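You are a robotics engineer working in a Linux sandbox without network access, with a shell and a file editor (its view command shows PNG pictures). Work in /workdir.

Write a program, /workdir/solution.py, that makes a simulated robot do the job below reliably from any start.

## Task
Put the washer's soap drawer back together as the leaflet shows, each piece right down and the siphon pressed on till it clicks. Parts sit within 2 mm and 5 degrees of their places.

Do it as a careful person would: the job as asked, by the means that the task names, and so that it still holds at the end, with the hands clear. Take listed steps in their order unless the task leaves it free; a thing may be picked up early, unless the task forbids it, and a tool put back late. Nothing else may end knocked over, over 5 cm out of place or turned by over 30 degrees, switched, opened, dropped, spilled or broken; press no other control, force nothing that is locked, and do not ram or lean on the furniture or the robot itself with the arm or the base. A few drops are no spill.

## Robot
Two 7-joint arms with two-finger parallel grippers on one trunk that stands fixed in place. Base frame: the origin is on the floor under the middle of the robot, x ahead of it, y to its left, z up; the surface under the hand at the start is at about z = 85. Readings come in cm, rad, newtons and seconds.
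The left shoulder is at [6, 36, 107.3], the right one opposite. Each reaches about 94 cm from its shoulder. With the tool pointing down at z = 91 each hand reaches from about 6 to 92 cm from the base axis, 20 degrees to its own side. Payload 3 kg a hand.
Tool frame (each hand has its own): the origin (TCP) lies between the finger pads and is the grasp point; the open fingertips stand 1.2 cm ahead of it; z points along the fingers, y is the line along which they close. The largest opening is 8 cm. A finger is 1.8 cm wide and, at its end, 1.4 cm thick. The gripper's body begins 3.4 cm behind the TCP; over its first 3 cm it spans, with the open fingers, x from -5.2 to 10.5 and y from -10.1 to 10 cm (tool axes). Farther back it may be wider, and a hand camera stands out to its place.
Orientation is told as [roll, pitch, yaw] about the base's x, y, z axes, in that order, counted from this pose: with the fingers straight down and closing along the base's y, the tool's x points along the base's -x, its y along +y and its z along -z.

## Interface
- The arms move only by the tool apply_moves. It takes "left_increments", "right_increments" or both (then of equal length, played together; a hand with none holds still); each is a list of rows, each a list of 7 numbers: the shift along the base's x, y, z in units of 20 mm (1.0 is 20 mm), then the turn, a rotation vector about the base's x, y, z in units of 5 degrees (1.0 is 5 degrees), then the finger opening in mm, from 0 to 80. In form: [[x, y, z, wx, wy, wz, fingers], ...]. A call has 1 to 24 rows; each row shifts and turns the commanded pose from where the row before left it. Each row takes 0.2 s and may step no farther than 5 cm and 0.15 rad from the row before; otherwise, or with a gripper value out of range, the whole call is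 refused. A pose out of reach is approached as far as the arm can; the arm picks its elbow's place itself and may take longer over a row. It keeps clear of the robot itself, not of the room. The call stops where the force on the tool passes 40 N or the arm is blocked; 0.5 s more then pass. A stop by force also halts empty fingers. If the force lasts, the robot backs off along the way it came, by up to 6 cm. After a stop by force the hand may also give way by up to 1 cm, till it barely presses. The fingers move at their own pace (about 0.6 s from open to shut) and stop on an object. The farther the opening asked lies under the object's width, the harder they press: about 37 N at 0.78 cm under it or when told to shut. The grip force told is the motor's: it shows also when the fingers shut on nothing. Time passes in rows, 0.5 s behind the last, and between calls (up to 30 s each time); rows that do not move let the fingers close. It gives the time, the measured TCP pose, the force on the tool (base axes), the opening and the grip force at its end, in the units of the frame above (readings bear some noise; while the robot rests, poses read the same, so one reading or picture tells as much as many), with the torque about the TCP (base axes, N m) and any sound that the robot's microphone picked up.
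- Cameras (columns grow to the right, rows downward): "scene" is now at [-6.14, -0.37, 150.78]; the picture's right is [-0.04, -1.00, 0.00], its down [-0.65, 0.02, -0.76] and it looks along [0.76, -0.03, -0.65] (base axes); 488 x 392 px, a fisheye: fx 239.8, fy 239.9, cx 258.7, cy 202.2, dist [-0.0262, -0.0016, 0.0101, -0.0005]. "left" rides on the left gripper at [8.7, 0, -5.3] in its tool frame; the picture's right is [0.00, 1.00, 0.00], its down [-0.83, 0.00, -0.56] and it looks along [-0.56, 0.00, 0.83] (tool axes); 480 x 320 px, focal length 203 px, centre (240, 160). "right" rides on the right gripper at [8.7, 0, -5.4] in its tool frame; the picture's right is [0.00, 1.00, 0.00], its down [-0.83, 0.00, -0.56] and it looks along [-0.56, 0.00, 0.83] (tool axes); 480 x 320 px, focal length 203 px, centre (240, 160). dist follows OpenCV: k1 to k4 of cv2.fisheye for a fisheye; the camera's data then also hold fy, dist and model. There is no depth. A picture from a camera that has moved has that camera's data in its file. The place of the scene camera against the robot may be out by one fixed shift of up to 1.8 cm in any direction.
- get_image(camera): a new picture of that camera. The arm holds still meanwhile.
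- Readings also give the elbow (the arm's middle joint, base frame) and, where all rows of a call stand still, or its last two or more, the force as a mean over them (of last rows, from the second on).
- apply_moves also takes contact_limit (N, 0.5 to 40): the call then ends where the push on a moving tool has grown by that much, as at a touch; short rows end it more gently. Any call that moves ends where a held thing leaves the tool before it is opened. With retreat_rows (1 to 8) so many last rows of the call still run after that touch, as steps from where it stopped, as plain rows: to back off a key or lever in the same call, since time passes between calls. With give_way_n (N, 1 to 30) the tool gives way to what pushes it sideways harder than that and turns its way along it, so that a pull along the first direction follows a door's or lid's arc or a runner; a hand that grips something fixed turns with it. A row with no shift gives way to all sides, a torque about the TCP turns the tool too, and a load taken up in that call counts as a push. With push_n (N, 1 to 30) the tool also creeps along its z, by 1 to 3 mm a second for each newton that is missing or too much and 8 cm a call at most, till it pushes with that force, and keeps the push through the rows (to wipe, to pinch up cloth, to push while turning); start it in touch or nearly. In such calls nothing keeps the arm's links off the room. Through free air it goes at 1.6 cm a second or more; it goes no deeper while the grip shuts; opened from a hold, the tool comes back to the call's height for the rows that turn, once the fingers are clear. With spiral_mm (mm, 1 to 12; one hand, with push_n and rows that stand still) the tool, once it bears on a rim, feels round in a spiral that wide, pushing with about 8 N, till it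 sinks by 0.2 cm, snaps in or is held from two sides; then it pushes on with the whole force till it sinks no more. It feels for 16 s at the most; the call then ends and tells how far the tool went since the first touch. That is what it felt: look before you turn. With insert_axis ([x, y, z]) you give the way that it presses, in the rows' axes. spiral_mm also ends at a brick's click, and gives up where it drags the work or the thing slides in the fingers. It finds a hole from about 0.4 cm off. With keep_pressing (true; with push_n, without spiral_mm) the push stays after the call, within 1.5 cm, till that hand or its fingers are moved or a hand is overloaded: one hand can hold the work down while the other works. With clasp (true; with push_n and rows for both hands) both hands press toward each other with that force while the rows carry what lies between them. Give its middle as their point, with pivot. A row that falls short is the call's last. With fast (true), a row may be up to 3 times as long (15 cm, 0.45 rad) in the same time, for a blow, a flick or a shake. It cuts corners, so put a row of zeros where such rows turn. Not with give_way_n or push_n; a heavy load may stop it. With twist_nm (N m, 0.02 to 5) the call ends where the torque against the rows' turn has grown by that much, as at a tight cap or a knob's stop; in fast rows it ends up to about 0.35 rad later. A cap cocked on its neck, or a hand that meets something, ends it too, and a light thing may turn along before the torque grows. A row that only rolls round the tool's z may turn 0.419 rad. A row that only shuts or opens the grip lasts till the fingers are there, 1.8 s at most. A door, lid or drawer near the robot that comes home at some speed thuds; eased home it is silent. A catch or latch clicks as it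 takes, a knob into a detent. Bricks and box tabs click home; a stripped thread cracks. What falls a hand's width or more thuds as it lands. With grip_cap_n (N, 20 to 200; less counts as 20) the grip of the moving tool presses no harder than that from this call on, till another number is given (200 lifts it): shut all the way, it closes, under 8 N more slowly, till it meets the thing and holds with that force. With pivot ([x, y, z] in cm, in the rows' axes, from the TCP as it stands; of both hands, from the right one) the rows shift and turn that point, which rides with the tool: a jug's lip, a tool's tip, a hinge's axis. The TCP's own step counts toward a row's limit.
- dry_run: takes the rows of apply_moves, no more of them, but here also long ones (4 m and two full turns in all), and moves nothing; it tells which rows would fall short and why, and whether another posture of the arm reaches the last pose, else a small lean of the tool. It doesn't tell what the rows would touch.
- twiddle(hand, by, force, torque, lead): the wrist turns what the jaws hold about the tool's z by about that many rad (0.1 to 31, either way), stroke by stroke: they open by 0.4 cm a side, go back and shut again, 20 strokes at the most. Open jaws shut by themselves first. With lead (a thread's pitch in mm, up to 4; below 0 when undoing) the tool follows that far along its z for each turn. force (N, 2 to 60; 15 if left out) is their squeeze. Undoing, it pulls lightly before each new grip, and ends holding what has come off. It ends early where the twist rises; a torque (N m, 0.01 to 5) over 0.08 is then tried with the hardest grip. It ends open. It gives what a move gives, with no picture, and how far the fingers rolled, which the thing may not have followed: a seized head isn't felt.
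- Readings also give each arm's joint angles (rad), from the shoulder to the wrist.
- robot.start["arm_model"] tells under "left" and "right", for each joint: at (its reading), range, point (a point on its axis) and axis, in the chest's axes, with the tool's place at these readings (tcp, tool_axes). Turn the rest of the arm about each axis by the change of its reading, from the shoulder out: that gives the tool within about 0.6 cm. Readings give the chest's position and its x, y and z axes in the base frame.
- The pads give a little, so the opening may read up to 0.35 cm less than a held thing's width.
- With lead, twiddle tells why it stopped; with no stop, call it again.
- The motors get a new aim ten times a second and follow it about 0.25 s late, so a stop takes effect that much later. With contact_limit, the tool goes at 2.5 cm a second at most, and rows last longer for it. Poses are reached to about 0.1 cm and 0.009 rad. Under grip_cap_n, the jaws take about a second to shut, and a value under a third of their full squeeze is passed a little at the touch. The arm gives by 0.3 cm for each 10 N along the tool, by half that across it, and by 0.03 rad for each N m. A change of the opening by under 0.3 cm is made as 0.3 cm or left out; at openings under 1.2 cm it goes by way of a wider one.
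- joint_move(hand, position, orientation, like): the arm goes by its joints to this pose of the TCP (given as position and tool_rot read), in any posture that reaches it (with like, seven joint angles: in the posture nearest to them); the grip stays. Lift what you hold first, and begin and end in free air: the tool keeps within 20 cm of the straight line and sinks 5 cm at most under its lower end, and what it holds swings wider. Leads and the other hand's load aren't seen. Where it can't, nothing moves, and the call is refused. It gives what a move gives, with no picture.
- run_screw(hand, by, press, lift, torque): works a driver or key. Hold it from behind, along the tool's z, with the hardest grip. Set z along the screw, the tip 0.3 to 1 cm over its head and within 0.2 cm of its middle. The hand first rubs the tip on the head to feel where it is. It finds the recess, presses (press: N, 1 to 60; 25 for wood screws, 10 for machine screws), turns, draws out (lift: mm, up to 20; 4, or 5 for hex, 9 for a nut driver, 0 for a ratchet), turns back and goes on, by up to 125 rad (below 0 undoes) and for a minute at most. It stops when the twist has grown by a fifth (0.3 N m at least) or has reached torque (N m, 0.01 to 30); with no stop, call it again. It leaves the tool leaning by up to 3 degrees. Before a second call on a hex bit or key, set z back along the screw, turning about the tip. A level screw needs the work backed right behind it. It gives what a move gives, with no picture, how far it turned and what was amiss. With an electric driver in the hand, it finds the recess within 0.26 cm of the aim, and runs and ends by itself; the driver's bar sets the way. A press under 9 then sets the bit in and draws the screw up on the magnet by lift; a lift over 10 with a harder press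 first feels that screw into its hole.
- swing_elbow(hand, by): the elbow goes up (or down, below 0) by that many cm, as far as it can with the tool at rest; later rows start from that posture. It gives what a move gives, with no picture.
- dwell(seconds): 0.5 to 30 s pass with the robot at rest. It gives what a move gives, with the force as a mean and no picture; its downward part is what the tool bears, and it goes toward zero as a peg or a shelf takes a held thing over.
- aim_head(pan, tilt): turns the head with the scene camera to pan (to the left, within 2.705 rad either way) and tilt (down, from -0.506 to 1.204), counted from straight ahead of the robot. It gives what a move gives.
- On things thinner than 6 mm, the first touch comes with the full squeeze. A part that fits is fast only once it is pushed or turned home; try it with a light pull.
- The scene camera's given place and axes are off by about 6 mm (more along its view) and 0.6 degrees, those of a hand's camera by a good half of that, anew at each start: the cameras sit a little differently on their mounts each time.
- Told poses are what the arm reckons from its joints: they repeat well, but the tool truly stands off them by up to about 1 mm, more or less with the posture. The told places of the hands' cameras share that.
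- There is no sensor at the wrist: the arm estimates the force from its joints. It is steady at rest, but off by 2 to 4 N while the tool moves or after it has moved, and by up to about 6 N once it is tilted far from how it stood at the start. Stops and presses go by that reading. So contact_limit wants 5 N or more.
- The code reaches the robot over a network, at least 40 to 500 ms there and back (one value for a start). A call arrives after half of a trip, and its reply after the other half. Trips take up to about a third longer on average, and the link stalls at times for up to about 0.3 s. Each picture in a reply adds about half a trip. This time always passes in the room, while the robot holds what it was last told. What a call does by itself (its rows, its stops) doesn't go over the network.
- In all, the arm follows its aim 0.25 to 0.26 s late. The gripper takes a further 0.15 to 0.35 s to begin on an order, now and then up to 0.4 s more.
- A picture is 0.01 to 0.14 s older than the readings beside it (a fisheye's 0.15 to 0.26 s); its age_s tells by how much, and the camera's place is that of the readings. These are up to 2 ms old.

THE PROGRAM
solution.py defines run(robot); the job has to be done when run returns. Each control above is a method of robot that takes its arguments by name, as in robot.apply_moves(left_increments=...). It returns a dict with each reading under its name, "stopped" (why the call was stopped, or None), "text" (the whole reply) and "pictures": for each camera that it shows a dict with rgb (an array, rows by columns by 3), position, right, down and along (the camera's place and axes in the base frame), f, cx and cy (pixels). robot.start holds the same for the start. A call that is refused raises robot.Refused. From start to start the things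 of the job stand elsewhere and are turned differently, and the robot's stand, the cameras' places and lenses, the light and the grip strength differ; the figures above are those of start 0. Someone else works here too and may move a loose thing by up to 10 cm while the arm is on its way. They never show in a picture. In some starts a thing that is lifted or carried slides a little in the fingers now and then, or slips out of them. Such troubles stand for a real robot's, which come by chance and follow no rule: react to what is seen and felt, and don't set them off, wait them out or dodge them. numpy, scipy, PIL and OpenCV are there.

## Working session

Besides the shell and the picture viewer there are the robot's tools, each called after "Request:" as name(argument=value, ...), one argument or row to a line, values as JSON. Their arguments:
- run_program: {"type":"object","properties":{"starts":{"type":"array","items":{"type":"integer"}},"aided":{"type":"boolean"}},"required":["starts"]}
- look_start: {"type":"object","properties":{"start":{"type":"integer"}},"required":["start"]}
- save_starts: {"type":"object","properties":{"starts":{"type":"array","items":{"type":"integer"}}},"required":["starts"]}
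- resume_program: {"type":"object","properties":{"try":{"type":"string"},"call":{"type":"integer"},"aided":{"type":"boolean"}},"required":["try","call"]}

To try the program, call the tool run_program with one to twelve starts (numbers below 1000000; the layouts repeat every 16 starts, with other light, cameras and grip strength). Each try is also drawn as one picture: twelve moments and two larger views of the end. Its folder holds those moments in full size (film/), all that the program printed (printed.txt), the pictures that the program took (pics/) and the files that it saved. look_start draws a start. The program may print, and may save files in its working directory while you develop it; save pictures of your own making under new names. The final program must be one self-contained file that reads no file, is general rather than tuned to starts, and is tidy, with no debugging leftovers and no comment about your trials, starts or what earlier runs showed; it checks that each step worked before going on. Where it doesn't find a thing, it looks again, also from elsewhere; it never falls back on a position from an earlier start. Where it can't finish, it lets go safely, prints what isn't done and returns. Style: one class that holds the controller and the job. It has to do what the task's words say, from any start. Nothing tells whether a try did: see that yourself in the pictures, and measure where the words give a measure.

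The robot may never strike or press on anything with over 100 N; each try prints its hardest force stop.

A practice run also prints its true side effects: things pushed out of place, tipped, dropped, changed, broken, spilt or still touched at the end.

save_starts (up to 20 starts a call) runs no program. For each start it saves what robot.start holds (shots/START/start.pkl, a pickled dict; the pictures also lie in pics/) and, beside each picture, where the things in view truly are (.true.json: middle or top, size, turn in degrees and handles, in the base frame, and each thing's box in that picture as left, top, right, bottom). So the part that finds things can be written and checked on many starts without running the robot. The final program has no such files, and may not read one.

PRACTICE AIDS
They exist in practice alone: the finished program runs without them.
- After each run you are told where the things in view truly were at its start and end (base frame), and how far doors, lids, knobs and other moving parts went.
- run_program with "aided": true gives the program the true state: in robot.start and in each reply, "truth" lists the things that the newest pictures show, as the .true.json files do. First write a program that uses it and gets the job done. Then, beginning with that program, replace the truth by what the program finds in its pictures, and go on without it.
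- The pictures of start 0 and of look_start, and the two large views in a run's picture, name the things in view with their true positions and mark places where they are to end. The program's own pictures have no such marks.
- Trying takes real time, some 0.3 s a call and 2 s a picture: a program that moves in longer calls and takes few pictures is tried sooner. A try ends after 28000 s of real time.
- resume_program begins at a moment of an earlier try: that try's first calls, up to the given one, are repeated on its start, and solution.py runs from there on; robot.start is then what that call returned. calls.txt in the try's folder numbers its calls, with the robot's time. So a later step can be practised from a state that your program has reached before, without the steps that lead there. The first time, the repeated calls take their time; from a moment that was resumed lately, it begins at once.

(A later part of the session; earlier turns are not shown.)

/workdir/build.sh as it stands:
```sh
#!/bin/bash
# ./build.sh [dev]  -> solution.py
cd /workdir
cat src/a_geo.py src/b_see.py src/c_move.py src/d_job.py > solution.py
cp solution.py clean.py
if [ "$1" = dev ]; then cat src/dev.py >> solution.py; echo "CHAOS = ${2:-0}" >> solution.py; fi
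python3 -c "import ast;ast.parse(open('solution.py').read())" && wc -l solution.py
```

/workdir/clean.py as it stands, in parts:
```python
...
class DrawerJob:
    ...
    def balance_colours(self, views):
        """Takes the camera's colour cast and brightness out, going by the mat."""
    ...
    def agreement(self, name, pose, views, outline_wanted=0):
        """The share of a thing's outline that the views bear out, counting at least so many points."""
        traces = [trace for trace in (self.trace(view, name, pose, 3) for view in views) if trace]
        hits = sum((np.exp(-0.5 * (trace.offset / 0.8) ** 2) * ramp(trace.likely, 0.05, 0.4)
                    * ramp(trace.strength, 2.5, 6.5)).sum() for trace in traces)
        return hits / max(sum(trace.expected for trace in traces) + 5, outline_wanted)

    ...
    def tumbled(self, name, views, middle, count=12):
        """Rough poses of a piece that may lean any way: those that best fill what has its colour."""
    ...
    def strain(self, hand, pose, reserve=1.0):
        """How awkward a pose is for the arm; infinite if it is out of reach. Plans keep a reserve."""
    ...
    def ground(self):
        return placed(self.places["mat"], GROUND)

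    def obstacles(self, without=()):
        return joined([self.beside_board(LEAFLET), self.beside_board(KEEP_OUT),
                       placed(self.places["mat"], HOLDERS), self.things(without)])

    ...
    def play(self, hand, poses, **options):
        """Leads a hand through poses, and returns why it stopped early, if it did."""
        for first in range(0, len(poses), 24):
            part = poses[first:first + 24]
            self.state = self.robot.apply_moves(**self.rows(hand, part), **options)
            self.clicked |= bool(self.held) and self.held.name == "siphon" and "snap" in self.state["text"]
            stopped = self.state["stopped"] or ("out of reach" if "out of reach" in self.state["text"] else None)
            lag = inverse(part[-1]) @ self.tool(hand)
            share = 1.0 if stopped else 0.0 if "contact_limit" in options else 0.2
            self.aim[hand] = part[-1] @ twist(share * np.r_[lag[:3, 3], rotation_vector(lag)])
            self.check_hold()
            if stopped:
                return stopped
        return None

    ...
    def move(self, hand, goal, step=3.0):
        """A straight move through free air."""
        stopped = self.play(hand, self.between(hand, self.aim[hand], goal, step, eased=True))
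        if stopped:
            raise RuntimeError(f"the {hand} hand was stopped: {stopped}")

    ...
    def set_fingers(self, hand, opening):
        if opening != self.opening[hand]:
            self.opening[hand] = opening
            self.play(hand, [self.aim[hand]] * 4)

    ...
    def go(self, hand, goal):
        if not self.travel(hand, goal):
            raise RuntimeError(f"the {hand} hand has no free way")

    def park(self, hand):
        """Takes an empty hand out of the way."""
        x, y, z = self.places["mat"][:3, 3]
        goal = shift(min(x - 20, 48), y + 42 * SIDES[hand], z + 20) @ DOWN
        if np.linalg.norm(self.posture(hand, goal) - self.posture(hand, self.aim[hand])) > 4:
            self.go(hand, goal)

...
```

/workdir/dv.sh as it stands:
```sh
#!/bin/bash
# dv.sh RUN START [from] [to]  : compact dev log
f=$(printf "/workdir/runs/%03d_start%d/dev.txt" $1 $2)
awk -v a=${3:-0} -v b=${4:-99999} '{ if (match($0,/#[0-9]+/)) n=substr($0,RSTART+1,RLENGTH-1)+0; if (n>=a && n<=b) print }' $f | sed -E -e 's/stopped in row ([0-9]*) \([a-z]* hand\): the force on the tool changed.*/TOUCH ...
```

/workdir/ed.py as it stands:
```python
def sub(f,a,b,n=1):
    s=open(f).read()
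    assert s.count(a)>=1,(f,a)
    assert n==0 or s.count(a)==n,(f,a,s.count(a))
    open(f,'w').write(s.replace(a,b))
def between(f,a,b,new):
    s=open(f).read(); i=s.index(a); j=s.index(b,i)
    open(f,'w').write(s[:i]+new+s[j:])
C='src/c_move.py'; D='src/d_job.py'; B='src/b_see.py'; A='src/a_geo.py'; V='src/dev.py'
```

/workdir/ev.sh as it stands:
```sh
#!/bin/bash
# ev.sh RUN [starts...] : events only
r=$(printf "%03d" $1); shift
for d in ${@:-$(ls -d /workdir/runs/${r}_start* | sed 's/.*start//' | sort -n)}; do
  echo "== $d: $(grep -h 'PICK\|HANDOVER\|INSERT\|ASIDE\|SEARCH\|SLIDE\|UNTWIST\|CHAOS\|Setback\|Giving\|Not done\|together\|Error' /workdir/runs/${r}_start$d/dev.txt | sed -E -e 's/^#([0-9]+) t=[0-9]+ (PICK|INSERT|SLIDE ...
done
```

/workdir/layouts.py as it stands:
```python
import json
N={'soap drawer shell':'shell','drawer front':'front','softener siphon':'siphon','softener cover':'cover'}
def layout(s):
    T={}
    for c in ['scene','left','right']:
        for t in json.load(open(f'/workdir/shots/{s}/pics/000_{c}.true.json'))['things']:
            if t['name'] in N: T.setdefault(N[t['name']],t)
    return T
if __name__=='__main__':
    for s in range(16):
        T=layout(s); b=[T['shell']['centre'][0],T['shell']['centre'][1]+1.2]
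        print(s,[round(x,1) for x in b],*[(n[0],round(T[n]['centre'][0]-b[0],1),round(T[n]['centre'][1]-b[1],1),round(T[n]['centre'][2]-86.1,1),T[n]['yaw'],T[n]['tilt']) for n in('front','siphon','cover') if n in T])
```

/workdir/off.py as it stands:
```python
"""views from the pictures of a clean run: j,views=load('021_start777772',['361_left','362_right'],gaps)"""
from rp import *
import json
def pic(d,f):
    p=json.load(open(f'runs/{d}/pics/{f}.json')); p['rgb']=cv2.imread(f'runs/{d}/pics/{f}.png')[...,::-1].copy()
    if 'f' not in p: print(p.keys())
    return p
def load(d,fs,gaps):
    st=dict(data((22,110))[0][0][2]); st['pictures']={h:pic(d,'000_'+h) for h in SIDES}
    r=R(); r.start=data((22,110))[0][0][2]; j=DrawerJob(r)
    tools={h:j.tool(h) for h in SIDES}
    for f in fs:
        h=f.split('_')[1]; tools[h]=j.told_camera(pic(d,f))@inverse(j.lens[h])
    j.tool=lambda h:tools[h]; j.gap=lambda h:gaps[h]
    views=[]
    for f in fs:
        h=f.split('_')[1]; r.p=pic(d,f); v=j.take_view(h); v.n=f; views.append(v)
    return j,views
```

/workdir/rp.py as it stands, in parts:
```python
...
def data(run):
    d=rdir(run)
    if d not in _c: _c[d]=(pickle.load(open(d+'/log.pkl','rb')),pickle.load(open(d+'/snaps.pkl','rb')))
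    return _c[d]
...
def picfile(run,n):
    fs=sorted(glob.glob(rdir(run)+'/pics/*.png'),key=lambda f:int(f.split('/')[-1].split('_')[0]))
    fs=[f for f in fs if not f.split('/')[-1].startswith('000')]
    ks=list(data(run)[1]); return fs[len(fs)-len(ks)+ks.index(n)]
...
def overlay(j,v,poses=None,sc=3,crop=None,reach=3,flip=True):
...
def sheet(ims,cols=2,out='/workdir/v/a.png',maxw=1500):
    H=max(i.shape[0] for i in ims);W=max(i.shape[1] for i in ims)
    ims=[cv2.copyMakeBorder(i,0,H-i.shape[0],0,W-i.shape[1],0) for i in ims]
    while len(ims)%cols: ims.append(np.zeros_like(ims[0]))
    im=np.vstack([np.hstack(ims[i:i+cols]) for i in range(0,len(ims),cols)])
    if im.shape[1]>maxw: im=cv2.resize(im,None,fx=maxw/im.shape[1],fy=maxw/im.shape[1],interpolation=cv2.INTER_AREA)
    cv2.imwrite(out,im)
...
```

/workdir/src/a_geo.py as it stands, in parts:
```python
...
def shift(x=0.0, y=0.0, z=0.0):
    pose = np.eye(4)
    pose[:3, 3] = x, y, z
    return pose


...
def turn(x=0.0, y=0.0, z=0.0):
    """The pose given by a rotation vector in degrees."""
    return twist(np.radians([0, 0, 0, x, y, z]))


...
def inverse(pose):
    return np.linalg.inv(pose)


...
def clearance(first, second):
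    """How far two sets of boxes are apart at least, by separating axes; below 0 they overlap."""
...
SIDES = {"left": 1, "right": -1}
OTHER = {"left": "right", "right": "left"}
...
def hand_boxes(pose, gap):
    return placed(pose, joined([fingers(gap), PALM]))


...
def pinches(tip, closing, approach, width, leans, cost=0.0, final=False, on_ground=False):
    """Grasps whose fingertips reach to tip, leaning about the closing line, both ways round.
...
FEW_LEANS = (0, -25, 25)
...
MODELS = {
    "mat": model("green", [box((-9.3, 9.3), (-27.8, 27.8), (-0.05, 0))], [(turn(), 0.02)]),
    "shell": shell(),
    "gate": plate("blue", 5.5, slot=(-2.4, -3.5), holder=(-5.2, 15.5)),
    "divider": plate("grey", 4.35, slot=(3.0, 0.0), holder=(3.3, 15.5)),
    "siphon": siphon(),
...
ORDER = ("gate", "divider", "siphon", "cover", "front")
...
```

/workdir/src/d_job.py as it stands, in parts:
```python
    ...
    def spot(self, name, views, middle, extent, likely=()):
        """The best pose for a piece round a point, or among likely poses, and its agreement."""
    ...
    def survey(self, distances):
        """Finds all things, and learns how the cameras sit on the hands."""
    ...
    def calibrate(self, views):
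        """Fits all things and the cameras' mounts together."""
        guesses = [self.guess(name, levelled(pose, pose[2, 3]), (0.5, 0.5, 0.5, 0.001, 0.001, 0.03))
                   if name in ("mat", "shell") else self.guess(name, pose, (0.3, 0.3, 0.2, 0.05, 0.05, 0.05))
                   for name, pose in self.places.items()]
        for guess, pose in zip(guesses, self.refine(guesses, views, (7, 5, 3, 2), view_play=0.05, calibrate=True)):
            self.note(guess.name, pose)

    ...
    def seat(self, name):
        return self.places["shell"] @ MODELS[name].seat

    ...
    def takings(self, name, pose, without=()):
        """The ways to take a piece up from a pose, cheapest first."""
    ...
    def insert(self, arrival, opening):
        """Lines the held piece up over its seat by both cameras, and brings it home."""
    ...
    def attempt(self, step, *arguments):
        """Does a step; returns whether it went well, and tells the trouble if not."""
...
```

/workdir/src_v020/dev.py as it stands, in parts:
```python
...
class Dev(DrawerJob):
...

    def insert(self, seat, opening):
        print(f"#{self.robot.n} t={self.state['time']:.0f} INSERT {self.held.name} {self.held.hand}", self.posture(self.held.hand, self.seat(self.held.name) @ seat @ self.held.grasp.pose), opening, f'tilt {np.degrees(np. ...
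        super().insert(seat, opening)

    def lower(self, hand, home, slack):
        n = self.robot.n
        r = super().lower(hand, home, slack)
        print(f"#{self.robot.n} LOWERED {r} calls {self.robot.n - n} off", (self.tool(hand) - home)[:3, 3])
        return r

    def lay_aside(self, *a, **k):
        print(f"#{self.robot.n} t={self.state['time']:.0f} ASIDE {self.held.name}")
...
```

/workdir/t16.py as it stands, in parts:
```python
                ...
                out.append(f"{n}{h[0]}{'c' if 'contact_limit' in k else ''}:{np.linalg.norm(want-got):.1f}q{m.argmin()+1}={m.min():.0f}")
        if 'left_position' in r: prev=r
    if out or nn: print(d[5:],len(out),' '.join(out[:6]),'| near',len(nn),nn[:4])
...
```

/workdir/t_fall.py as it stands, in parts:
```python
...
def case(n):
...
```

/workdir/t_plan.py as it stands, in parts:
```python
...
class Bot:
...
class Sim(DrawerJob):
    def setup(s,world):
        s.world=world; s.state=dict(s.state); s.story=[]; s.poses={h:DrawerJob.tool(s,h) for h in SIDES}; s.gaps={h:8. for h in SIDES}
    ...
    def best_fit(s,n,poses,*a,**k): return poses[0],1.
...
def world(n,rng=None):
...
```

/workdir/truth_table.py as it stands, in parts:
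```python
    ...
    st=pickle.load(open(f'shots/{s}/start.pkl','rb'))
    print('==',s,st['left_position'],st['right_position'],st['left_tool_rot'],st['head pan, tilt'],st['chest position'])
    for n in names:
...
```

```bash
cd /workdir && (timeout 560 python3 t_plan.py 0 16 > /tmp/a.txt 2>&1 &) ; timeout 560 python3 t_fall.py - $(python3 -c "print(','.join(str(n) for n in range(4,150,5)))") 2>&1 | cut -c1-200; cat /tmp/a.txt | cut -c1-170
```

```text
89 front 65.5 [-12.4  13.9] rest 1 75s FAIL SLIDE-fro-l SLIDE-fro-l | there is no way to take the front.
104 front 60.5 [-10.5  14. ] rest 1 58s FAIL SLIDE-fro-l SLIDE-fro-l | there is no way to take the front.
{'front': '28/30'}
0 [55.5 -4. ]  12s sip-l(1.8,2.9) HO cov-r(0.8,1.7) fro-l(1.6,0.2) |  OK
1 [80.5  6. ]  7s sip-r(1.8,1.4) HO cov-r(0.8,0.6) ASIDE cov-r(5.1,2.8) HO fro-l(1.6,0.1) |  OK
2 [70.5  6. ]  9s sip-r(1.8,1.8) HO cov-r(0.8,0.0) fro-l(1.6,0.0) |  OK
3 [70.5 -4. ]  14s sip-r(6.8,1.4) ASIDE sip-r(1.8,0.5) HO cov-r(0.8,0.0) fro-l(1.6,0.0) |  OK
4 [65.5 -9. ]  9s sip-r(1.8,3.4) HO cov-r(0.8,0.0) fro-l(1.6,0.0) |  OK
5 [65.5  6. ]  12s sip-r(1.8,2.5) HO cov-r(0.8,0.0) fro-l(1.6,0.0) |  OK
6 [70.5 -4. ]  16s sip-r(1.4,4.2) ASIDE sip-r(1.8,1.2) HO cov-r(0.8,0.4) fro-l(2.5,5.4) |  OK
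7 [70.5  1. ]  7s sip-r(2.3,7.6) HO cov-r(0.8,1.2) fro-l(1.6,0.0) |  OK
8 [70.5  6. ]  9s sip-r(1.8,4.4) HO cov-r(0.8,0.0) fro-l(1.6,0.0) |  OK
9 [70.5  1. ]  9s sip-r(1.8,1.2) HO cov-r(5.1,2.2) HO fro-l(1.6,0.0) |  OK
10 [65.5  6. ]  12s fro-l(1.6,0.0) ASIDE sip-r(1.8,0.1) HO cov-r(0.8,0.0) fro-l(1.6,0.4) |  OK
11 [60.5  1. ]  9s sip-r(1.8,0.1) HO cov-r(0.8,0.6) fro-l(1.6,0.0) |  OK
12 [65.5 -4. ]  14s HO fro-l(1.6,0.0) ASIDE sip-r(4.3,8.8) HO cov-r(0.8,0.0) fro-l(1.6,0.3) |  OK
13 [65.5 -4. ]  54s SLIDE-sip-r([-0.  -5.5],side,5) sip-r(1.8,5.4) HO cov-r(0.8,1.3) fro-l(1.9,3.1) |  OK
14 [70.5 -4. ]  11s sip-r(1.8,2.7) HO cov-r(0.8,0.0) fro-l(1.6,0.1) |  OK
15 [65.5  1. ]  14s fro-l(1.6,0.8) ASIDE sip-l(1.8,2.0) HO cov-r(0.8,0.6) fro-l(1.6,0.3) |  OK
```

```bash
cd /workdir && cat > t18.py <<'E'
from t_fall import *
for n in (89,104):
    name,W,done,xy,rest=case(n)
    j=Sim(Bot(n%16)); j.setup(W); j.survey(0); j.done=list(done)
    pose=W[name]; print(n,(inverse(W['mat'])@pose).round(2))
    ob=j.obstacles([name]); print(' takings',[(w.hand,w.grasp.width,round(w.cost,1)) for w in j.takings(name,pose)])
    for g in MODELS[name].grasps:
        t=pose@g.pose
        if t[2,2]<-.6: print('  ',g.width,g.pose[:3,3],g.pose[:3,2].round(1),'ground %.2f obst %.2f'%(clearance(hand_boxes(t,8),j.ground()),clearance(hand_boxes(t,8),ob)),[round(j.strain(h,t),1) for h in SIDES])
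E
python3 t18.py | cut -c1-130 | awk 'NR<6 || NR%2==0' | head -50
```

```text
89 [[-0.1 -0.2 -1.  -9.1]
 [-1.  -0.   0.1 13.7]
 [-0.   1.  -0.2  1.6]
 [ 0.   0.   0.   1. ]]
 takings []
   7.0 [-4.5  0.3  3.5] [ 0. -1.  0.] ground -0.02 obst 0.83 [np.float64(2.1), np.float64(0.1)]
   7.0 [-4.6  0.6  3.5] [ 0.4 -0.9  0. ] ground -0.01 obst 0.68 [np.float64(0.7), inf]
   7.0 [-4.4  0.6  3.5] [-0.4 -0.9  0. ] ground -0.01 obst 1.04 [np.float64(0.4), inf]
   7.0 [-2.   0.3  3.5] [ 0. -1.  0.] ground -0.04 obst -0.07 [np.float64(0.2), inf]
   7.0 [-2.1  0.6  3.5] [ 0.4 -0.9  0. ] ground -0.03 obst -0.06 [np.float64(0.7), inf]
   7.0 [-1.9  0.6  3.5] [-0.4 -0.9  0. ] ground -0.04 obst -0.02 [np.float64(0.4), inf]
   7.0 [2.  0.3 3.5] [ 0. -1.  0.] ground -0.08 obst 1.09 [np.float64(0.1), inf]
   7.0 [1.9 0.6 3.5] [ 0.4 -0.9  0. ] ground -0.07 obst 1.68 [np.float64(0.6), inf]
   7.0 [2.1 0.6 3.5] [-0.4 -0.9  0. ] ground -0.08 obst 0.25 [np.float64(0.4), inf]
   7.0 [4.5 0.3 3.5] [ 0. -1.  0.] ground -0.11 obst 0.46 [np.float64(0.1), inf]
   7.0 [4.4 0.6 3.5] [ 0.4 -0.9  0. ] ground -0.09 obst 0.58 [inf, np.float64(0.3)]
104 [[ 0.  -0.3 -0.9 -7.3]
 [ 0.   0.9 -0.3  2.3]
 takings []
   7.0 [-4.5  0.3  3.5] [ 0. -1.  0.] ground -0.55 obst 1.34 [np.float64(1.0), inf]
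   7.0 [-4.6  0.6  3.5] [ 0.4 -0.9  0. ] ground -0.54 obst 1.27 [np.float64(3.1), np.float64(0.5)]
   7.0 [-2.   0.3  3.5] [ 0. -1.  0.] ground -0.53 obst 0.21 [np.float64(2.8), np.float64(0.2)]
   7.0 [-1.9  0.6  3.5] [-0.4 -0.9  0. ] ground -0.52 obst 0.22 [inf, np.float64(0.4)]
   7.0 [-2.1  0.6  3.5] [ 0.4 -0.9  0. ] ground -0.52 obst 0.27 [np.float64(3.1), np.float64(0.5)]
   7.0 [2.  0.3 3.5] [ 0. -1.  0.] ground -0.49 obst 1.57 [inf, np.float64(0.2)]
   7.0 [2.1 0.6 3.5] [-0.4 -0.9  0. ] ground -0.48 obst 0.80 [inf, np.float64(0.4)]
   7.0 [1.9 0.6 3.5] [ 0.4 -0.9  0. ] ground -0.49 obst 1.90 [np.float64(3.1), np.float64(0.5)]
   7.0 [4.5 0.3 3.5] [ 0. -1.  0.] ground -0.47 obst -0.21 [inf, np.float64(0.2)]
   7.0 [4.6 0.6 3.5] [-0.4 -0.9  0. ] ground -0.46 obst -0.76 [inf, np.float64(0.4)]
   7.0 [4.6 0.6 3.5] [-0.4 -0.9  0. ] ground -0.46 obst -0.76 [np.float64(0.4), inf]
```

```bash
cd /workdir && cat > p.py <<'E'
from ed import *
between(A,'''        grasps += pinches((x, 0.6, 3.5), Z, Y''','''        grasps += pinches((x, 0, 1.7)''','''        for y, approach, cost in ((0.6, Y, 0), (0.15, Y, 1.5), (-0.9, -Y, 0), (-0.2, -Y, 1.5)):
            grasps += pinches((x, y, 3.5), Z, approach, 7.0, FEW_LEANS, cost + abs(x) / 4)
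''')
E
PYTHONPATH=. python3 p.py && ./build.sh && python3 t_fall.py - 89,104 | cut -c1-200; cat > t19.py <<'E'
from t_plan import *
import off
j,vs=off.load('021_start110',['428_left','431_left','435_left','440_left'],dict(left=8,right=8))
W=world(14); j.places={k:v for k,v in W.items() if k in('mat','shell')}
for p in ORDER[:4]: j.places[p]=W[p]=W['shell']@MODELS[p].seat
j.balance_colours(vs)
area=np.array([70.7,8.5,87.1])
pose,ag=j.spot('front',vs,area,(20,20),j.tumbled('front',vs,area)); print(ag,(inverse(W['mat'])@pose).round(2))
W['front']=pose
j=Sim(Bot(14)); j.setup(W); j.survey(0); j.done=list(ORDER[:4])
for _ in range(10):
    if 'front' not in j.done: j.attempt(j.advance,'front')
print(j.story,j.done)
E
python3 t19.py
```

```text
1701 solution.py
{'front': '2/2'}
0.5110094542672864 [[ 1.    0.    0.01  0.14]
 [ 0.01 -0.12 -0.99 16.29]
 [ 0.    0.99 -0.12  2.01]
 [ 0.    0.    0.    1.  ]]
['SLIDE-fro-l([-2.6 -1.5],side,5)', 'fro-l(7.0,4.7)', 'HO', 'in1.0'] ['gate', 'divider', 'siphon', 'cover', 'front']
```

```bash
cd /workdir && cat > t20.py <<'E'
from t_plan import *
import off
from rp import overlay,sheet
j,vs=off.load('021_start110',['428_left','431_left','435_left','440_left'],dict(left=8,right=8))
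W=world(14); j.places={k:v for k,v in W.items() if k in('mat','shell')}
j.balance_colours(vs); j.calibrate(vs); print(j.mount_error, j.agreement('shell',j.places['shell'],vs))
for p in ORDER[:4]: j.places[p]=j.seat(p)
area=np.array([70.7,8.5,87.1]); m=MODELS['front'].middle
pose,ag=j.spot('front',vs,area,(20,20),j.tumbled('front',vs,area)); print(ag,(inverse(W['mat'])@pose).round(2)[:3])
ims=[overlay(j,v,{'front':pose},crop=25) for v in vs]
for tilt in (5,15):
    p0=shift(70.7,8.5,88.1)@turn(x=-90+tilt)@turn(z=180)@shift(*-m) if 0 else shift(70.7,8.5,88.1)@turn(x=-90+tilt)@shift(*-m)
    p,a=j.best_fit('front',[p0],vs,(0.7,0.7,0.4,.1,.1,.15)); print(a,j.agreement('front',p,vs),(inverse(W['mat'])@p).round(2)[:3])
ims+=[overlay(j,v,{'front':p},crop=25) for v in vs]
sheet(ims,4,maxw=1600)
E
python3 t20.py
```

```text
{'left': array([ 0.12,  0.32,  0.03, -0.  ,  0.  ,  0.  ]), 'right': array([0., 0., 0., 0., 0., 0.])} 0.6409892986798844
0.8573647127803248 [[ 1.   -0.   -0.01  0.22]
 [ 0.01  0.26  0.97  9.39]
 [-0.   -0.97  0.26  0.94]]
0.8529676042126597 0.8529676042126597 [[ 1.   -0.   -0.01  0.22]
 [ 0.01  0.26  0.97  9.39]
 [-0.   -0.97  0.26  0.95]]
0.8558525851567043 0.8558525851567043 [[ 1.   -0.   -0.01  0.22]
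 [ 0.01  0.26  0.97  9.39]
 [-0.   -0.97  0.26  0.95]]
```

View /workdir/v/a.png

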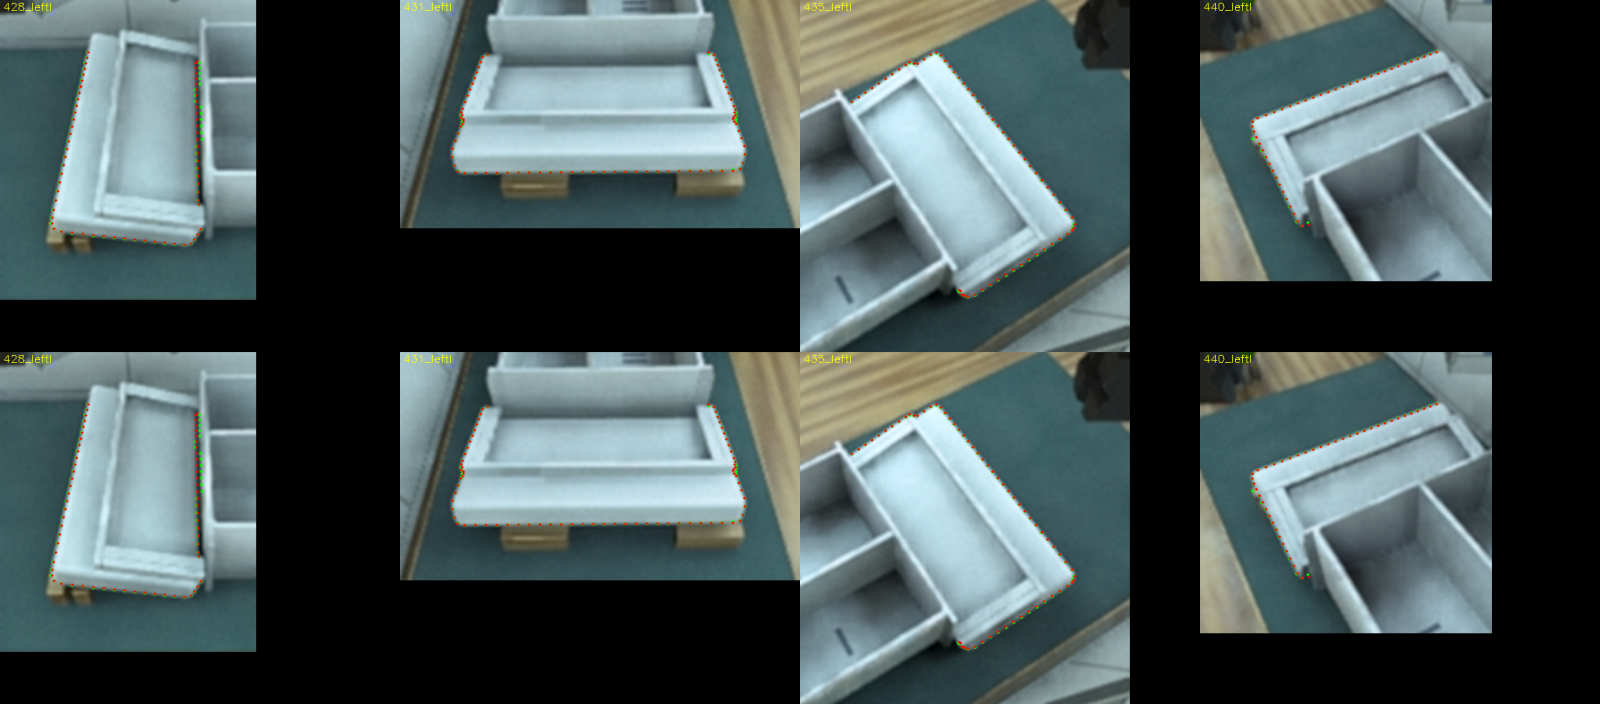

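```bash
cd /workdir && cat > t19.py <<'E'
from t_plan import *
for lay in (14,0,1,4,5):
  for tilt,y,z in((15,9.39,.94),(25,9.2,1.1)):
    W=world(lay)
    for p in ORDER[:4]: W[p]=W['shell']@MODELS[p].seat
    W['front']=W['mat']@shift(.2,y,z)@turn(x=-90+tilt)
    j=Sim(Bot(lay)); j.setup(W); j.survey(0); j.done=list(ORDER[:4])
    try:
      for _ in range(10):
        if 'front' not in j.done: j.attempt(j.advance,'front')
    except LookupError as e: print(e)
    print(lay,tilt,j.story,len(j.done))
E
python3 t19.py
```

```text
14 15 ['fro-l(0.4,5.6)', 'ASIDE', 'fro-l(7.0,0.8)', 'HO', 'in0.9'] 5
14 25 ['fro-l(2.5,6.4)', 'in0.0'] 5
0 15 ['fro-r(0.4,6.5)', 'HO', 'in0.6'] 5
0 25 ['fro-l(2.5,6.6)', 'in0.0'] 5
1 15 ['fro-l(0.4,5.6)', 'ASIDE', 'fro-r(7.0,3.7)', 'HO', 'in0.6'] 5
1 25 ['fro-l(2.5,6.4)', 'in1.0'] 5
4 15 ['fro-r(0.4,6.5)', 'HO', 'in1.8'] 5
4 25 ['fro-l(2.5,6.4)', 'in0.0'] 5
5 15 ['fro-r(0.4,6.5)', 'HO', 'in0.6'] 5
5 25 ['fro-l(2.5,6.4)', 'in0.0'] 5
```

```bash
cd /workdir && cat build.sh && cat > p.py <<'E'
from ed import *
sub(V,'''    def insert(self, seat, opening):
''','''    def insert(self, seat, opening):
        if STAGE and self.held.name == "front" and not hasattr(self, "staged"):
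            self.staged, hand = True, self.held.hand
            print(f"#{self.robot.n} t={self.state['time']:.0f} CHAOS drop front at staged")
            self.park(OTHER[hand])
            self.go(hand, self.places["mat"] @ shift(0, 11.2, 2.0) @ turn(x=-30) @ self.held.grasp.pose)
            self.set_fingers(hand, 4.0)
            self.move(hand, shift(z=5) @ self.aim[hand])
            self.set_fingers(hand, 0.0)
            self.play(hand, [self.aim[hand]] * 3)
''')
E
PYTHONPATH=. python3 p.py
```

```text
#!/bin/bash
# ./build.sh [dev]  -> solution.py
cd /workdir
cat src/a_geo.py src/b_see.py src/c_move.py src/d_job.py > solution.py
cp solution.py clean.py
if [ "$1" = dev ]; then cat src/dev.py >> solution.py; echo "CHAOS = ${2:-0}" >> solution.py; fi
python3 -c "import ast;ast.parse(open('solution.py').read())" && wc -l solution.py
```

```bash
cd /workdir && sed -i 's|echo "CHAOS = ${2:-0}" >> solution.py|echo "CHAOS, STAGE = ${2:-0}, ${3:-0}" >> solution.py|' build.sh && ./build.sh dev 0 1
```

```text
1870 solution.py
```

Request:
run_program(
  starts=[110,111,107,600010],
  aided=true,
)

```text
start 110: the program ran to its end; ended at 1650 s after 792 calls; force stops 0; side effects: none; picture: runs/025_start110/film.png
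truly, at the start (base frame, cm): liquid gate middle [65.3, 11.5, 89.4], turned -90.0 degrees; drawer divider middle [73.8, 11.5, 89.4], turned -90.0 degrees; softener cover middle [62.9, -24.4, 87.3], turned -111.0 degrees; drawer front middle [63.7, 18.2, 89.6], turned 115.0 degrees; softener siphon middle [79.3, -26.2, 87.0], turned 3.0 degrees; laundry brush middle [66.0, 33.0, 87.1], turned -80.0 degrees; laundry soap bar middle [66.0, 50.0, 86.7], turned -75.0 degrees; leaflet middle [86.7, 10.0, 99.7], turned -90.0 degrees
truly, at the end (base frame, cm): liquid gate middle [71.0, -9.8, 89.8], turned -80.0 degrees; drawer divider middle [75.6, -5.4, 89.8], turned -80.0 degrees; softener cover middle [50.6, -26.0, 86.2], turned -180.0 degrees; drawer front middle [63.7, 18.2, 89.6], turned 115.0 degrees; softener siphon middle [76.9, -12.5, 90.1], turned 161.0 degrees; laundry brush middle [66.0, 33.0, 87.1], turned -80.0 degrees; button blank middle [66.0, -53.0, 85.9], turned -90.0 degrees; laundry soap bar middle [66.0, 50.0, 86.7], turned -75.0 degrees; button blank middle [66.0, -57.0, 85.9], turned -90.0 degrees; button tray middle [68.0, -57.0, 86.2], turned -90.0 degrees; button blank middle [66.0, -61.0, 85.9], turned -90.0 degrees; belt buckle middle [70.5, -54.0, 85.7], turned -90.0 degrees; belt buckle middle [70.5, -60.0, 85.7], turned -90.0 degrees; ink pad middle [66.5, -73.0, 85.8], turned -90.0 degrees; plastic jug middle [68.0, 65.9, 91.3], turned 90.0 degrees
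truly, parts that move: button press lever turns from 0 (shut) to 45 (open) degrees: -0 at the start, -0 to -0 on the way, -0 at the end; press ram slides from 0 (shut) to 52 (open) mm: -0 at the start, -0 to -0 on the way, -0 at the end; ultrasonic timer turns from 0 (shut) to 270 (open) degrees: 0 at the start, 0 to 0 on the way, 0 at the end; sealer arm turns from -28 (shut) to 0 (open) degrees: -28 at the start, -28 to -28 on the way, -28 at the end; printer switch turns from 0 (shut) to 50 (open) degrees: -0 at the start, -0 to -0 on the way, -0 at the end
[266] Setback: the drawer's shell was not where it had been.
[646] Setback: not where it was: cover.
[789] Giving up: no way was found to fit the cover.
[792] Not done: cover, front.
[792] cpu 407 calls 792 pictures 118

start 111: the program ran to its end; ended at 1165 s after 512 calls; force stops 0; side effects: none; picture: runs/025_start111/film.png
truly, at the start (base frame, cm): liquid gate middle [60.3, 16.5, 89.4], turned -90.0 degrees; drawer divider middle [68.8, 16.5, 89.4], turned -90.0 degrees; softener cover middle [70.3, -27.7, 87.2], turned -16.0 degrees; drawer front middle [61.4, 19.5, 89.6], turned 92.0 degrees; softener siphon middle [60.9, -15.2, 87.0], turned 130.0 degrees; leaflet middle [81.7, 15.0, 99.7], turned -90.0 degrees; laundry brush middle [61.0, 38.0, 87.1], turned -80.0 degrees; button blank middle [61.0, -48.0, 85.9], turned -90.0 degrees; soap drawer shell middle [65.5, -0.2, 88.6], turned -90.0 degrees; drawer kit board middle [65.5, 1.0, 86.2], turned -90.0 degrees; belt buckle middle [65.5, -49.0, 85.7], turned -90.0 degrees; button blank middle [61.0, -52.0, 85.9], turned -90.0 degrees; print key middle [91.0, 42.0, 95.7], slid to -0.0 (shut 0.0, open 0.3); button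 tray middle [63.0, -52.0, 86.2], turned -90.0 degrees; button press lever middle [89.3, -15.1, 114.2], turned to -0.0 degrees (shut 0.0, open 45.0); button blank middle [61.0, -56.0, 85.9], turned -90.0 degrees
truly, at the end (base frame, cm): liquid gate middle [63.2, -3.8, 89.8], turned -90.0 degrees; drawer divider middle [68.5, -0.3, 89.8], turned -90.0 degrees; softener cover middle [68.6, -5.4, 91.7], turned -90.0 degrees; drawer front middle [65.6, 10.2, 89.8], turned -90.0 degrees; softener siphon middle [68.5, -7.5, 90.1], turned -102.0 degrees; laundry brush middle [61.0, 38.0, 87.1], turned -80.0 degrees; button blank middle [61.0, -48.0, 85.9], turned -90.0 degrees; laundry soap bar middle [61.0, 55.0, 86.7], turned -75.0 degrees; button blank middle [61.0, -52.0, 85.9], turned -90.0 degrees; button tray middle [63.0, -52.0, 86.2], turned -90.0 degrees; button blank middle [61.0, -56.0, 85.9], turned -90.0 degrees; belt buckle middle [65.5, -49.0, 85.7], turned -90.0 degrees; belt buckle middle [65.5, -55.0, 85.7], turned -90.0 degrees; ink pad middle [61.5, -68.0, 85.8], turned -90.0 degrees; plastic jug middle [63.0, 70.9, 91.3], turned 90.0 degrees; ultrasonic timer middle [85.7, -36.5, 89.6], turned to 0.0 degrees (shut 0.0, open 270.0)
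truly, parts that move: print key slides from 0 (shut) to 3 (open) mm: -0 at the start, -0 to -0 on the way, -0 at the end; button press lever turns from 0 (shut) to 45 (open) degrees: -0 at the start, -0 to -0 on the way, -0 at the end; laundry scale tare button slides from 0 (shut) to 2 (open) mm: -0 at the start, -0 to -0 on the way, -0 at the end; press ram slides from 0 (shut) to 52 (open) mm: -0 at the start, -0 to -0 on the way, -0 at the end; ultrasonic timer turns from 0 (shut) to 270 (open) degrees: 0 at the start, 0 to 0 on the way, 0 at the end; sealer arm turns from -28 (shut) to 0 (open) degrees: -28 at the start, -28 to -28 on the way, -28 at the end; till drawer slides from 0 (shut) to 140 (open) mm: 0 at the start, 0 to 0 on the way, 0 at the end
[223] Setback: the fingers missed the siphon.
[384] Setback: the front has slipped out of the fingers.
[474] Setback: the right hand has no free way.
[512] The drawer is back together.
[512] cpu 155 calls 512 pictures 81

start 107: the program ran to its end; ended at 938 s after 432 calls; force stops 0; side effects: none; picture: runs/025_start107/film.png
truly, at the start (base frame, cm): liquid gate middle [55.3, 16.5, 89.4], turned -90.0 degrees; drawer divider middle [63.8, 16.5, 89.4], turned -90.0 degrees; softener cover middle [54.7, -17.4, 87.3], turned 178.0 degrees; drawer front middle [60.7, 21.8, 89.6], turned -73.0 degrees; softener siphon middle [61.7, -25.1, 87.0], turned -149.0 degrees; button press lever middle [84.3, -15.1, 114.2], turned to -0.0 degrees (shut 0.0, open 45.0); leaflet middle [76.7, 15.0, 99.7], turned -90.0 degrees; laundry brush middle [56.0, 38.0, 87.1], turned -80.0 degrees; soap drawer shell middle [60.5, -0.2, 88.6], turned -90.0 degrees; press ram middle [85.0, -12.0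, 99.8], slid to -0.0 (shut 0.0, open 5.2); drawer kit board middle [60.5, 1.0, 86.2], turned -90.0 degrees; ultrasonic timer middle [80.7, -36.5, 89.6], turned to 0.0 degrees (shut 0.0, open 270.0)
truly, at the end (base frame, cm): liquid gate middle [58.2, -3.7, 89.8], turned -90.0 degrees; drawer divider middle [63.6, -0.2, 89.8], turned -90.0 degrees; softener cover middle [63.6, -5.4, 91.7], turned -90.0 degrees; drawer front middle [60.6, 11.0, 89.6], turned 90.0 degrees; softener siphon middle [63.6, -7.4, 90.1], turned -153.0 degrees; laundry brush middle [56.0, 38.0, 87.1], turned -80.0 degrees; button blank middle [56.0, -48.0, 85.9], turned -90.0 degrees; laundry soap bar middle [56.0, 55.0, 86.7], turned -75.0 degrees; button blank middle [56.0, -52.0, 85.9], turned -90.0 degrees; button tray middle [58.0, -52.0, 86.2], turned -90.0 degrees; button blank middle [56.0, -56.0, 85.9], turned -90.0 degrees; belt buckle middle [60.5, -49.0, 85.7], turned -90.0 degrees; belt buckle middle [60.5, -55.0, 85.7], turned -90.0 degrees; ink pad middle [56.5, -68.0, 85.8], turned -90.0 degrees; plastic jug middle [58.0, 70.9, 91.3], turned 90.0 degrees; ultrasonic timer middle [80.7, -36.5, 89.6], turned to 0.0 degrees (shut 0.0, open 270.0)
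truly, parts that move: button press lever turns from 0 (shut) to 45 (open) degrees: -0 at the start, -0 to -0 on the way, -0 at the end; press ram slides from 0 (shut) to 52 (open) mm: -0 at the start, -0 to -0 on the way, -0 at the end; ultrasonic timer turns from 0 (shut) to 270 (open) degrees: 0 at the start, 0 to 0 on the way, 0 at the end; laundry scale tare button slides from 0 (shut) to 2 (open) mm: -0 at the start, -0 to -0 on the way, -0 at the end; sealer arm turns from -28 (shut) to 0 (open) degrees: -28 at the start, -28 to -28 on the way, -28 at the end; till key 1 slides from 0 (shut) to 3 (open) mm: -0 at the start, -0 to -0 on the way, -0 at the end; till key 4 slides from 0 (shut) to 3 (open) mm: -0 at the start, -0 to -0 on the way, -0 at the end
[294] Setback: the front has slipped out of the fingers.
[341] Setback: the left hand missed the front.
[432] The drawer is back together.
[432] cpu 89 calls 432 pictures 59

start 600010: the program ran to its end; ended at 787 s after 397 calls; force stops 0; side effects: none; picture: runs/025_start600010/film.png
truly, at the start (base frame, cm): liquid gate middle [60.3, 21.5, 89.4], turned -90.0 degrees; drawer divider middle [68.8, 21.5, 89.4], turned -90.0 degrees; softener cover middle [57.0, -16.8, 87.3], turned -136.0 degrees; drawer front middle [62.6, 26.1, 89.6], turned 78.0 degrees; softener siphon middle [67.6, -16.4, 87.0], turned -171.0 degrees; laundry brush middle [61.0, 43.0, 87.1], turned -80.0 degrees; leaflet middle [81.7, 20.0, 99.7], turned -90.0 degrees; laundry soap bar middle [61.0, 60.0, 86.7], turned -75.0 degrees; print key middle [91.0, 47.0, 95.7], slid to -0.0 (shut 0.0, open 0.3); soap drawer shell middle [65.5, 4.8, 88.6], turned -90.0 degrees; drawer kit board middle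 [65.5, 6.0, 86.2], turned -90.0 degrees; printer switch middle [91.3, 53.0, 96.5], turned to -0.0 degrees (shut 0.0, open 50.0); button press lever middle [89.3, -10.1, 114.2], turned to -0.0 degrees (shut 0.0, open 45.0); laundry scale tare button middle [78.7, 64.6, 88.1], slid to -0.0 (shut 0.0, open 0.2)
truly, at the end (base frame, cm): liquid gate middle [63.2, 1.2, 89.8], turned -89.0 degrees; drawer divider middle [68.5, 4.8, 89.8], turned -90.0 degrees; softener cover middle [68.6, -0.4, 91.7], turned -90.0 degrees; drawer front middle [65.5, 15.3, 89.8], turned -90.0 degrees; softener siphon middle [68.5, -2.4, 90.1], turned -145.0 degrees; laundry brush middle [61.0, 43.0, 87.1], turned -80.0 degrees; button blank middle [61.0, -43.0, 85.9], turned -90.0 degrees; laundry soap bar middle [61.0, 60.0, 86.7], turned -75.0 degrees; button blank middle [61.0, -47.0, 85.9], turned -90.0 degrees; button tray middle [63.0, -47.0, 86.2], turned -90.0 degrees; button blank middle [61.0, -51.0, 85.9], turned -90.0 degrees; belt buckle middle [65.5, -44.0, 85.7], turned -90.0 degrees; belt buckle middle [65.5, -50.0, 85.7], turned -90.0 degrees; ink pad middle [61.5, -63.0, 85.8], turned -90.0 degrees; plastic jug middle [63.0, 75.9, 91.3], turned 90.0 degrees; ultrasonic timer middle [85.7, -31.5, 89.6], turned to 0.0 degrees (shut 0.0, open 270.0)
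truly, parts that move: print key slides from 0 (shut) to 3 (open) mm: -0 at the start, -0 to -0 on the way, -0 at the end; printer switch turns from 0 (shut) to 50 (open) degrees: -0 at the start, -0 to -0 on the way, -0 at the end; button press lever turns from 0 (shut) to 45 (open) degrees: -0 at the start, -0 to -0 on the way, -0 at the end; laundry scale tare button slides from 0 (shut) to 2 (open) mm: -0 at the start, -0 to -0 on the way, -0 at the end; press ram slides from 0 (shut) to 52 (open) mm: -0 at the start, -0 to -0 on the way, -0 at the end; ultrasonic timer turns from 0 (shut) to 270 (open) degrees: 0 at the start, 0 to 0 on the way, 0 at the end; sealer arm turns from -28 (shut) to 0 (open) degrees: -28 at the start, -28 to -28 on the way, -28 at the end
[315] Setback: the front has slipped out of the fingers.
[397] The drawer is back together.
[397] cpu 80 calls 397 pictures 58
```

```bash
cd /workdir && W=900 ./ev.sh 25; ./dv.sh 25 110 205 345 | grep -v 'fit.*shell\|fit.*mat' | cut -c1-140
```

```text
== 107: 55Pgat-l 68Igat-l 84UNTWIST 100Pdiv-l 114UNTWIST 117Idiv-l 146Psip-r 162HO 181Isip-l 221Pcov-r 235Icov-r 252UNTWIST 268Pfro-l 282UNTWIST 285DROP-fro staged (front slip) 294SEARCH 309Pfro-r 322HO (left hand missed the front) 341UNTWIST 345HO 364Ifro-l DONE 
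== 110: 56Pgat-l 70Igat-l 101Pdiv-l 113Idiv-l 140Psip-r 155HO 179UNTWIST 182Isip-l 226Pcov-r 240Icov-r (drawer's shell was not where it had been) 266ASIDE 275SEARCH 291Pcov-r 303ASIDE 310SEARCH 326Pcov-r 338ASIDE 345SEARCH 361Pcov-r 373ASIDE 380SEARCH 396Pcov-r 408ASIDE 415SEARCH 431Pcov-r 443ASIDE 450SEARCH 466Pcov-r 478ASIDE 485SEARCH 501Pcov-r 513ASIDE 520SEARCH 536Pcov-r 548ASIDE 555SEARCH 571Pcov-r 583ASIDE 590SEARCH 606Pcov-r 618ASIDE 625SEARCH 641Pcov-r (not where it was: cover) 646SEARCH 662Pcov-r 674ASIDE 681SEARCH 697Pcov-r 709ASIDE 716UNTWIST 720SEARCH 735Pcov-r 747ASIDE 754SEARCH 770Pcov-r 782ASIDE Giving up: no way was found to fit the cover. Not done: cover, front. 
== 111: 56SEARCH 73SEARCH 87Pfro-l 100ASIDE 107SEARCH 123Pgat-l 134Igat-l 164Pdiv-l 176Idiv-l 206Psip-r (fingers missed the siphon) 223SEARCH 238Psip-r 250HO 270Isip-l 310Pcov-r 325Icov-r 345UNTWIST 361Pfro-l 375DROP-fro staged (front slip) 384SEARCH 399SLIDE-fro-l 424SEARCH 437Pfro-l 447HO 471Ifro-r (right hand has no free way) 474UNTWIST 479Ifro-r DONE 
== 600010: 55Pgat-l 68Igat-l 98Pfro-l 110ASIDE 117SEARCH 133Pdiv-l 145Idiv-l 172Psip-r 188HO 210Isip-l 249Pcov-r 263Icov-r 292Pfro-l 306DROP-fro staged (front slip) 315SEARCH 329Pfro-r 343HO 362Ifro-l DONE 
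 #205 left [73.6, -12.51, 94.45] F[-1.8, -2.0, 1.7] gap 1.29 
 #206 left [73.59, -12.54, 93.42] F[-2.8, 0.7, 9.0] gap 1.29 
#206 LOWERED True calls 6 off [0.01 -0.13 -0.13]
 #207 left [73.6, -12.54, 93.41] F[-3.2, 1.4, 11.9] gap 1.29 
 #208 left [73.6, -12.55, 93.4] F[-3.6, 1.8, 14.6] gap 1.29 
 #209 left [73.63, -12.51, 93.31] F[-4.0, 3.3, 16.5] gap 1.29 heard: snap
 #226 fit 1x3 0.83 gate y-89.2 t0.5 e [0.01 0.16 -0.04] y-89.0 t0
 #226 fit 5x3 0.84 gate y-89.1 t1.0 e [-0.02 0.17 -0.01] y-89.0 t0
 #226 fit 1x3 0.83 gate y-88.9 t0.5 e [0.01 0.16 -0.05] y-89.0 t0
 #226 fit 1x3 0.37 divider y-89.7 t0.1 e [0.05 0.18 -0.15] y-89.0 t0
 #226 fit 5x3 0.47 divider y-90.6 t2.8 e [0.18 0.05 -0.2] y-89.0 t0
 #226 fit 1x3 0.39 divider y-90.1 t0.1 e [0.05 0.16 -0.15] y-89.0 t0
#226 t=424 PICK cover right cost 0.0 open 2.4 w 0.8 [63.81 -22.31 88.36 0.33 -0.15 69.38] in piece [0. 2.2 2.3] [0. 0. -1.]
 #233 fit 1x1 0.89 cover y-110.7 t0.2 e [0.16 0.03 -0.01] y-111.0 t0
 #236 right [63.76, -22.34, 89.9] F[-0.5, -0.7, 0.4] gap 2.37 
 #237 right [63.82, -22.34, 88.4] F[-0.1, -0.7, 1.1] gap 2.37 
#240 t=448 INSERT cover right [73.72 -8.24 92.68 -0.06 -0.04 90.38] 2.0 t0
 #249 fit 1x2 0.11 cover y-89.6 t0.2 e [-0.05 -0.39 1.63] y-90.0 t28
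 #249 fit 30x2 0.58 cover y-89.6 t24.5 e [0.04 0.07 -0.13] y-90.0 t28
Setback: the drawer's shell was not where it had been.
#266 t=491 ASIDE cover
 #273 right [52.85, -25.91, 87.83] F[0.0, -1.2, 1.6] gap 0.7 TOUCH r9
#275 t=522 SEARCH cover
 #291 fit 45x4 0.87 cover y-179.8 t0.5 e [0.09 -0.01 -0.02] y-180.0 t0
 #291 fit 10x4 0.87 cover y-179.8 t0.6 e [0.09 -0. -0.02] y-180.0 t0
#291 t=547 PICK cover right cost 0.0 open 2.4 w 0.8 [52.55 -25.98 87.37 -0.62 9.86 0.13] in piece [0. 2.26 2.44] [0. -0.17 -0.98]
 #296 fit 1x1 0.90 cover y-179.7 t0.7 e [0.11 -0.03 -0.04] y-180.0 t0
 #299 right [52.55, -26.02, 88.81] F[0.1, -0.5, 1.6] gap 2.41 
 #300 right [52.57, -26.03, 87.31] F[0.7, -0.1, 2.2] gap 2.41 
#303 t=575 ASIDE cover
 #308 right [52.9, -26.04, 87.32] F[-0.7, -0.9, 0.4] gap 0.74 TOUCH r10
#310 t=598 SEARCH cover
 #326 fit 45x4 0.87 cover y-179.7 t0.8 e [0. -0.05 -0.04] y-180.0 t0
 #326 fit 10x4 0.87 cover y-179.7 t0.9 e [0. -0.04 -0.04] y-180.0 t0
#326 t=624 PICK cover right cost 0.0 open 2.4 w 0.8 [52.86 -26.01 87.35 -0.96 9.86 0.21] in piece [0. 2.26 2.44] [0. -0.17 -0.98]
 #331 fit 1x1 0.90 cover y-179.6 t0.9 e [0.06 -0.03 -0.05] y-180.0 t0
 #334 right [52.94, -25.98, 88.82] F[0.5, -2.1, 2.1] gap 2.41 
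 #335 right [52.94, -26.01, 87.33] F[0.3, -1.9, 2.4] gap 2.41 
#338 t=651 ASIDE cover
 #343 right [52.86, -26.07, 87.31] F[-0.3, -1.3, 1.3] gap 0.74 TOUCH r11
#345 t=675 SEARCH cover
```

```bash
cd /workdir && python3 - <<'E'
from rp import *
run=(25,110); log,snaps=data(run)
for n in range(237,248):
    e=log[n]; r=e[2]
    if e[0]=='apply_moves': print(n,r.get('right_position'),np.degrees(r['right_tool_rot']).round(),r.get('right_force'),r.get('right_finger_gap'),r.get('stopped'),'| L',r['left_position'])
ims=[]
for n in [k for k in snaps if 226<=k<=256][:6]:
    im=cv2.imread(picfile(run,n)); cv2.putText(im,str(n),(4,14),0,.5,(0,255,255),1); ims.append(im)
    t=pickle.loads(snaps[n])[3]; print(n,{k:(t[k]['centre'],t[k]['yaw'],t[k]['tilt'],t[k]['n']) for k in('shell','cover')})
sheet(ims,3)
E
```

```text
237 [63.82, -22.34, 88.4] [ 0. -0. 69.] [-0.1, -0.7, 1.1] 2.37 None | L [47.99, 37.96, 105.86]
238 [63.83, -22.33, 88.41] [ 0.  0. 69.] [-0.2, -0.6, 1.1] 0.74 None | L [47.99, 37.96, 105.86]
239 [63.83, -22.33, 88.41] [ 0.  0. 69.] [-0.1, -0.7, 1.0] 0.74 None | L [47.99, 37.96, 105.86]
240 [63.79, -22.34, 90.39] [ 0. -0. 69.] [-0.5, -1.1, -1.1] 0.74 None | L [48.0, 37.96, 105.85]
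242 [63.81, -22.33, 96.89] [ 0. -0. 69.] [0.2, -0.9, -1.3] 0.74 None | L [47.99, 37.96, 105.86]
243 [59.66, -22.27, 100.79] [ 0.  0. 69.] [0.7, -0.7, -0.7] 0.74 None | L [48.0, 37.95, 105.85]
244 [59.75, -8.2, 101.11] [ 0. -0. 91.] [0.6, -0.8, 0.4] 0.74 None | L [48.0, 37.98, 105.85]
245 [73.68, -8.31, 97.15] [ 0. -0. 90.] [-2.6, -0.5, 1.4] 0.74 None | L [47.99, 37.97, 105.86]
247 [73.68, -8.34, 97.11] [ 0. -0. 90.] [-2.1, -0.5, 1.1] 0.74 None | L [54.79, 0.46, 108.02]
226 {'shell': ([70.6, -5.4, 88.6], -90.0, 0, 226), 'cover': ([62.9, -24.4, 87.3], -111.0, 0, 226)}
233 {'shell': ([70.6, -5.4, 88.6], -90.0, 0, 233), 'cover': ([62.9, -24.4, 87.3], -111.0, 0, 233)}
248 {'shell': ([72.7, -6.0, 88.6], -80.0, 0, 248), 'cover': ([73.7, -10.1, 94.3], -90.0, 28, 248)}
249 {'shell': ([72.7, -6.0, 88.6], -80.0, 0, 249), 'cover': ([73.7, -10.1, 94.3], -90.0, 28, 249)}
255 {'shell': ([72.7, -6.0, 88.6], -80.0, 0, 255), 'cover': ([46.2, -46.0, 103.1], 180.0, 27, 255)}
```

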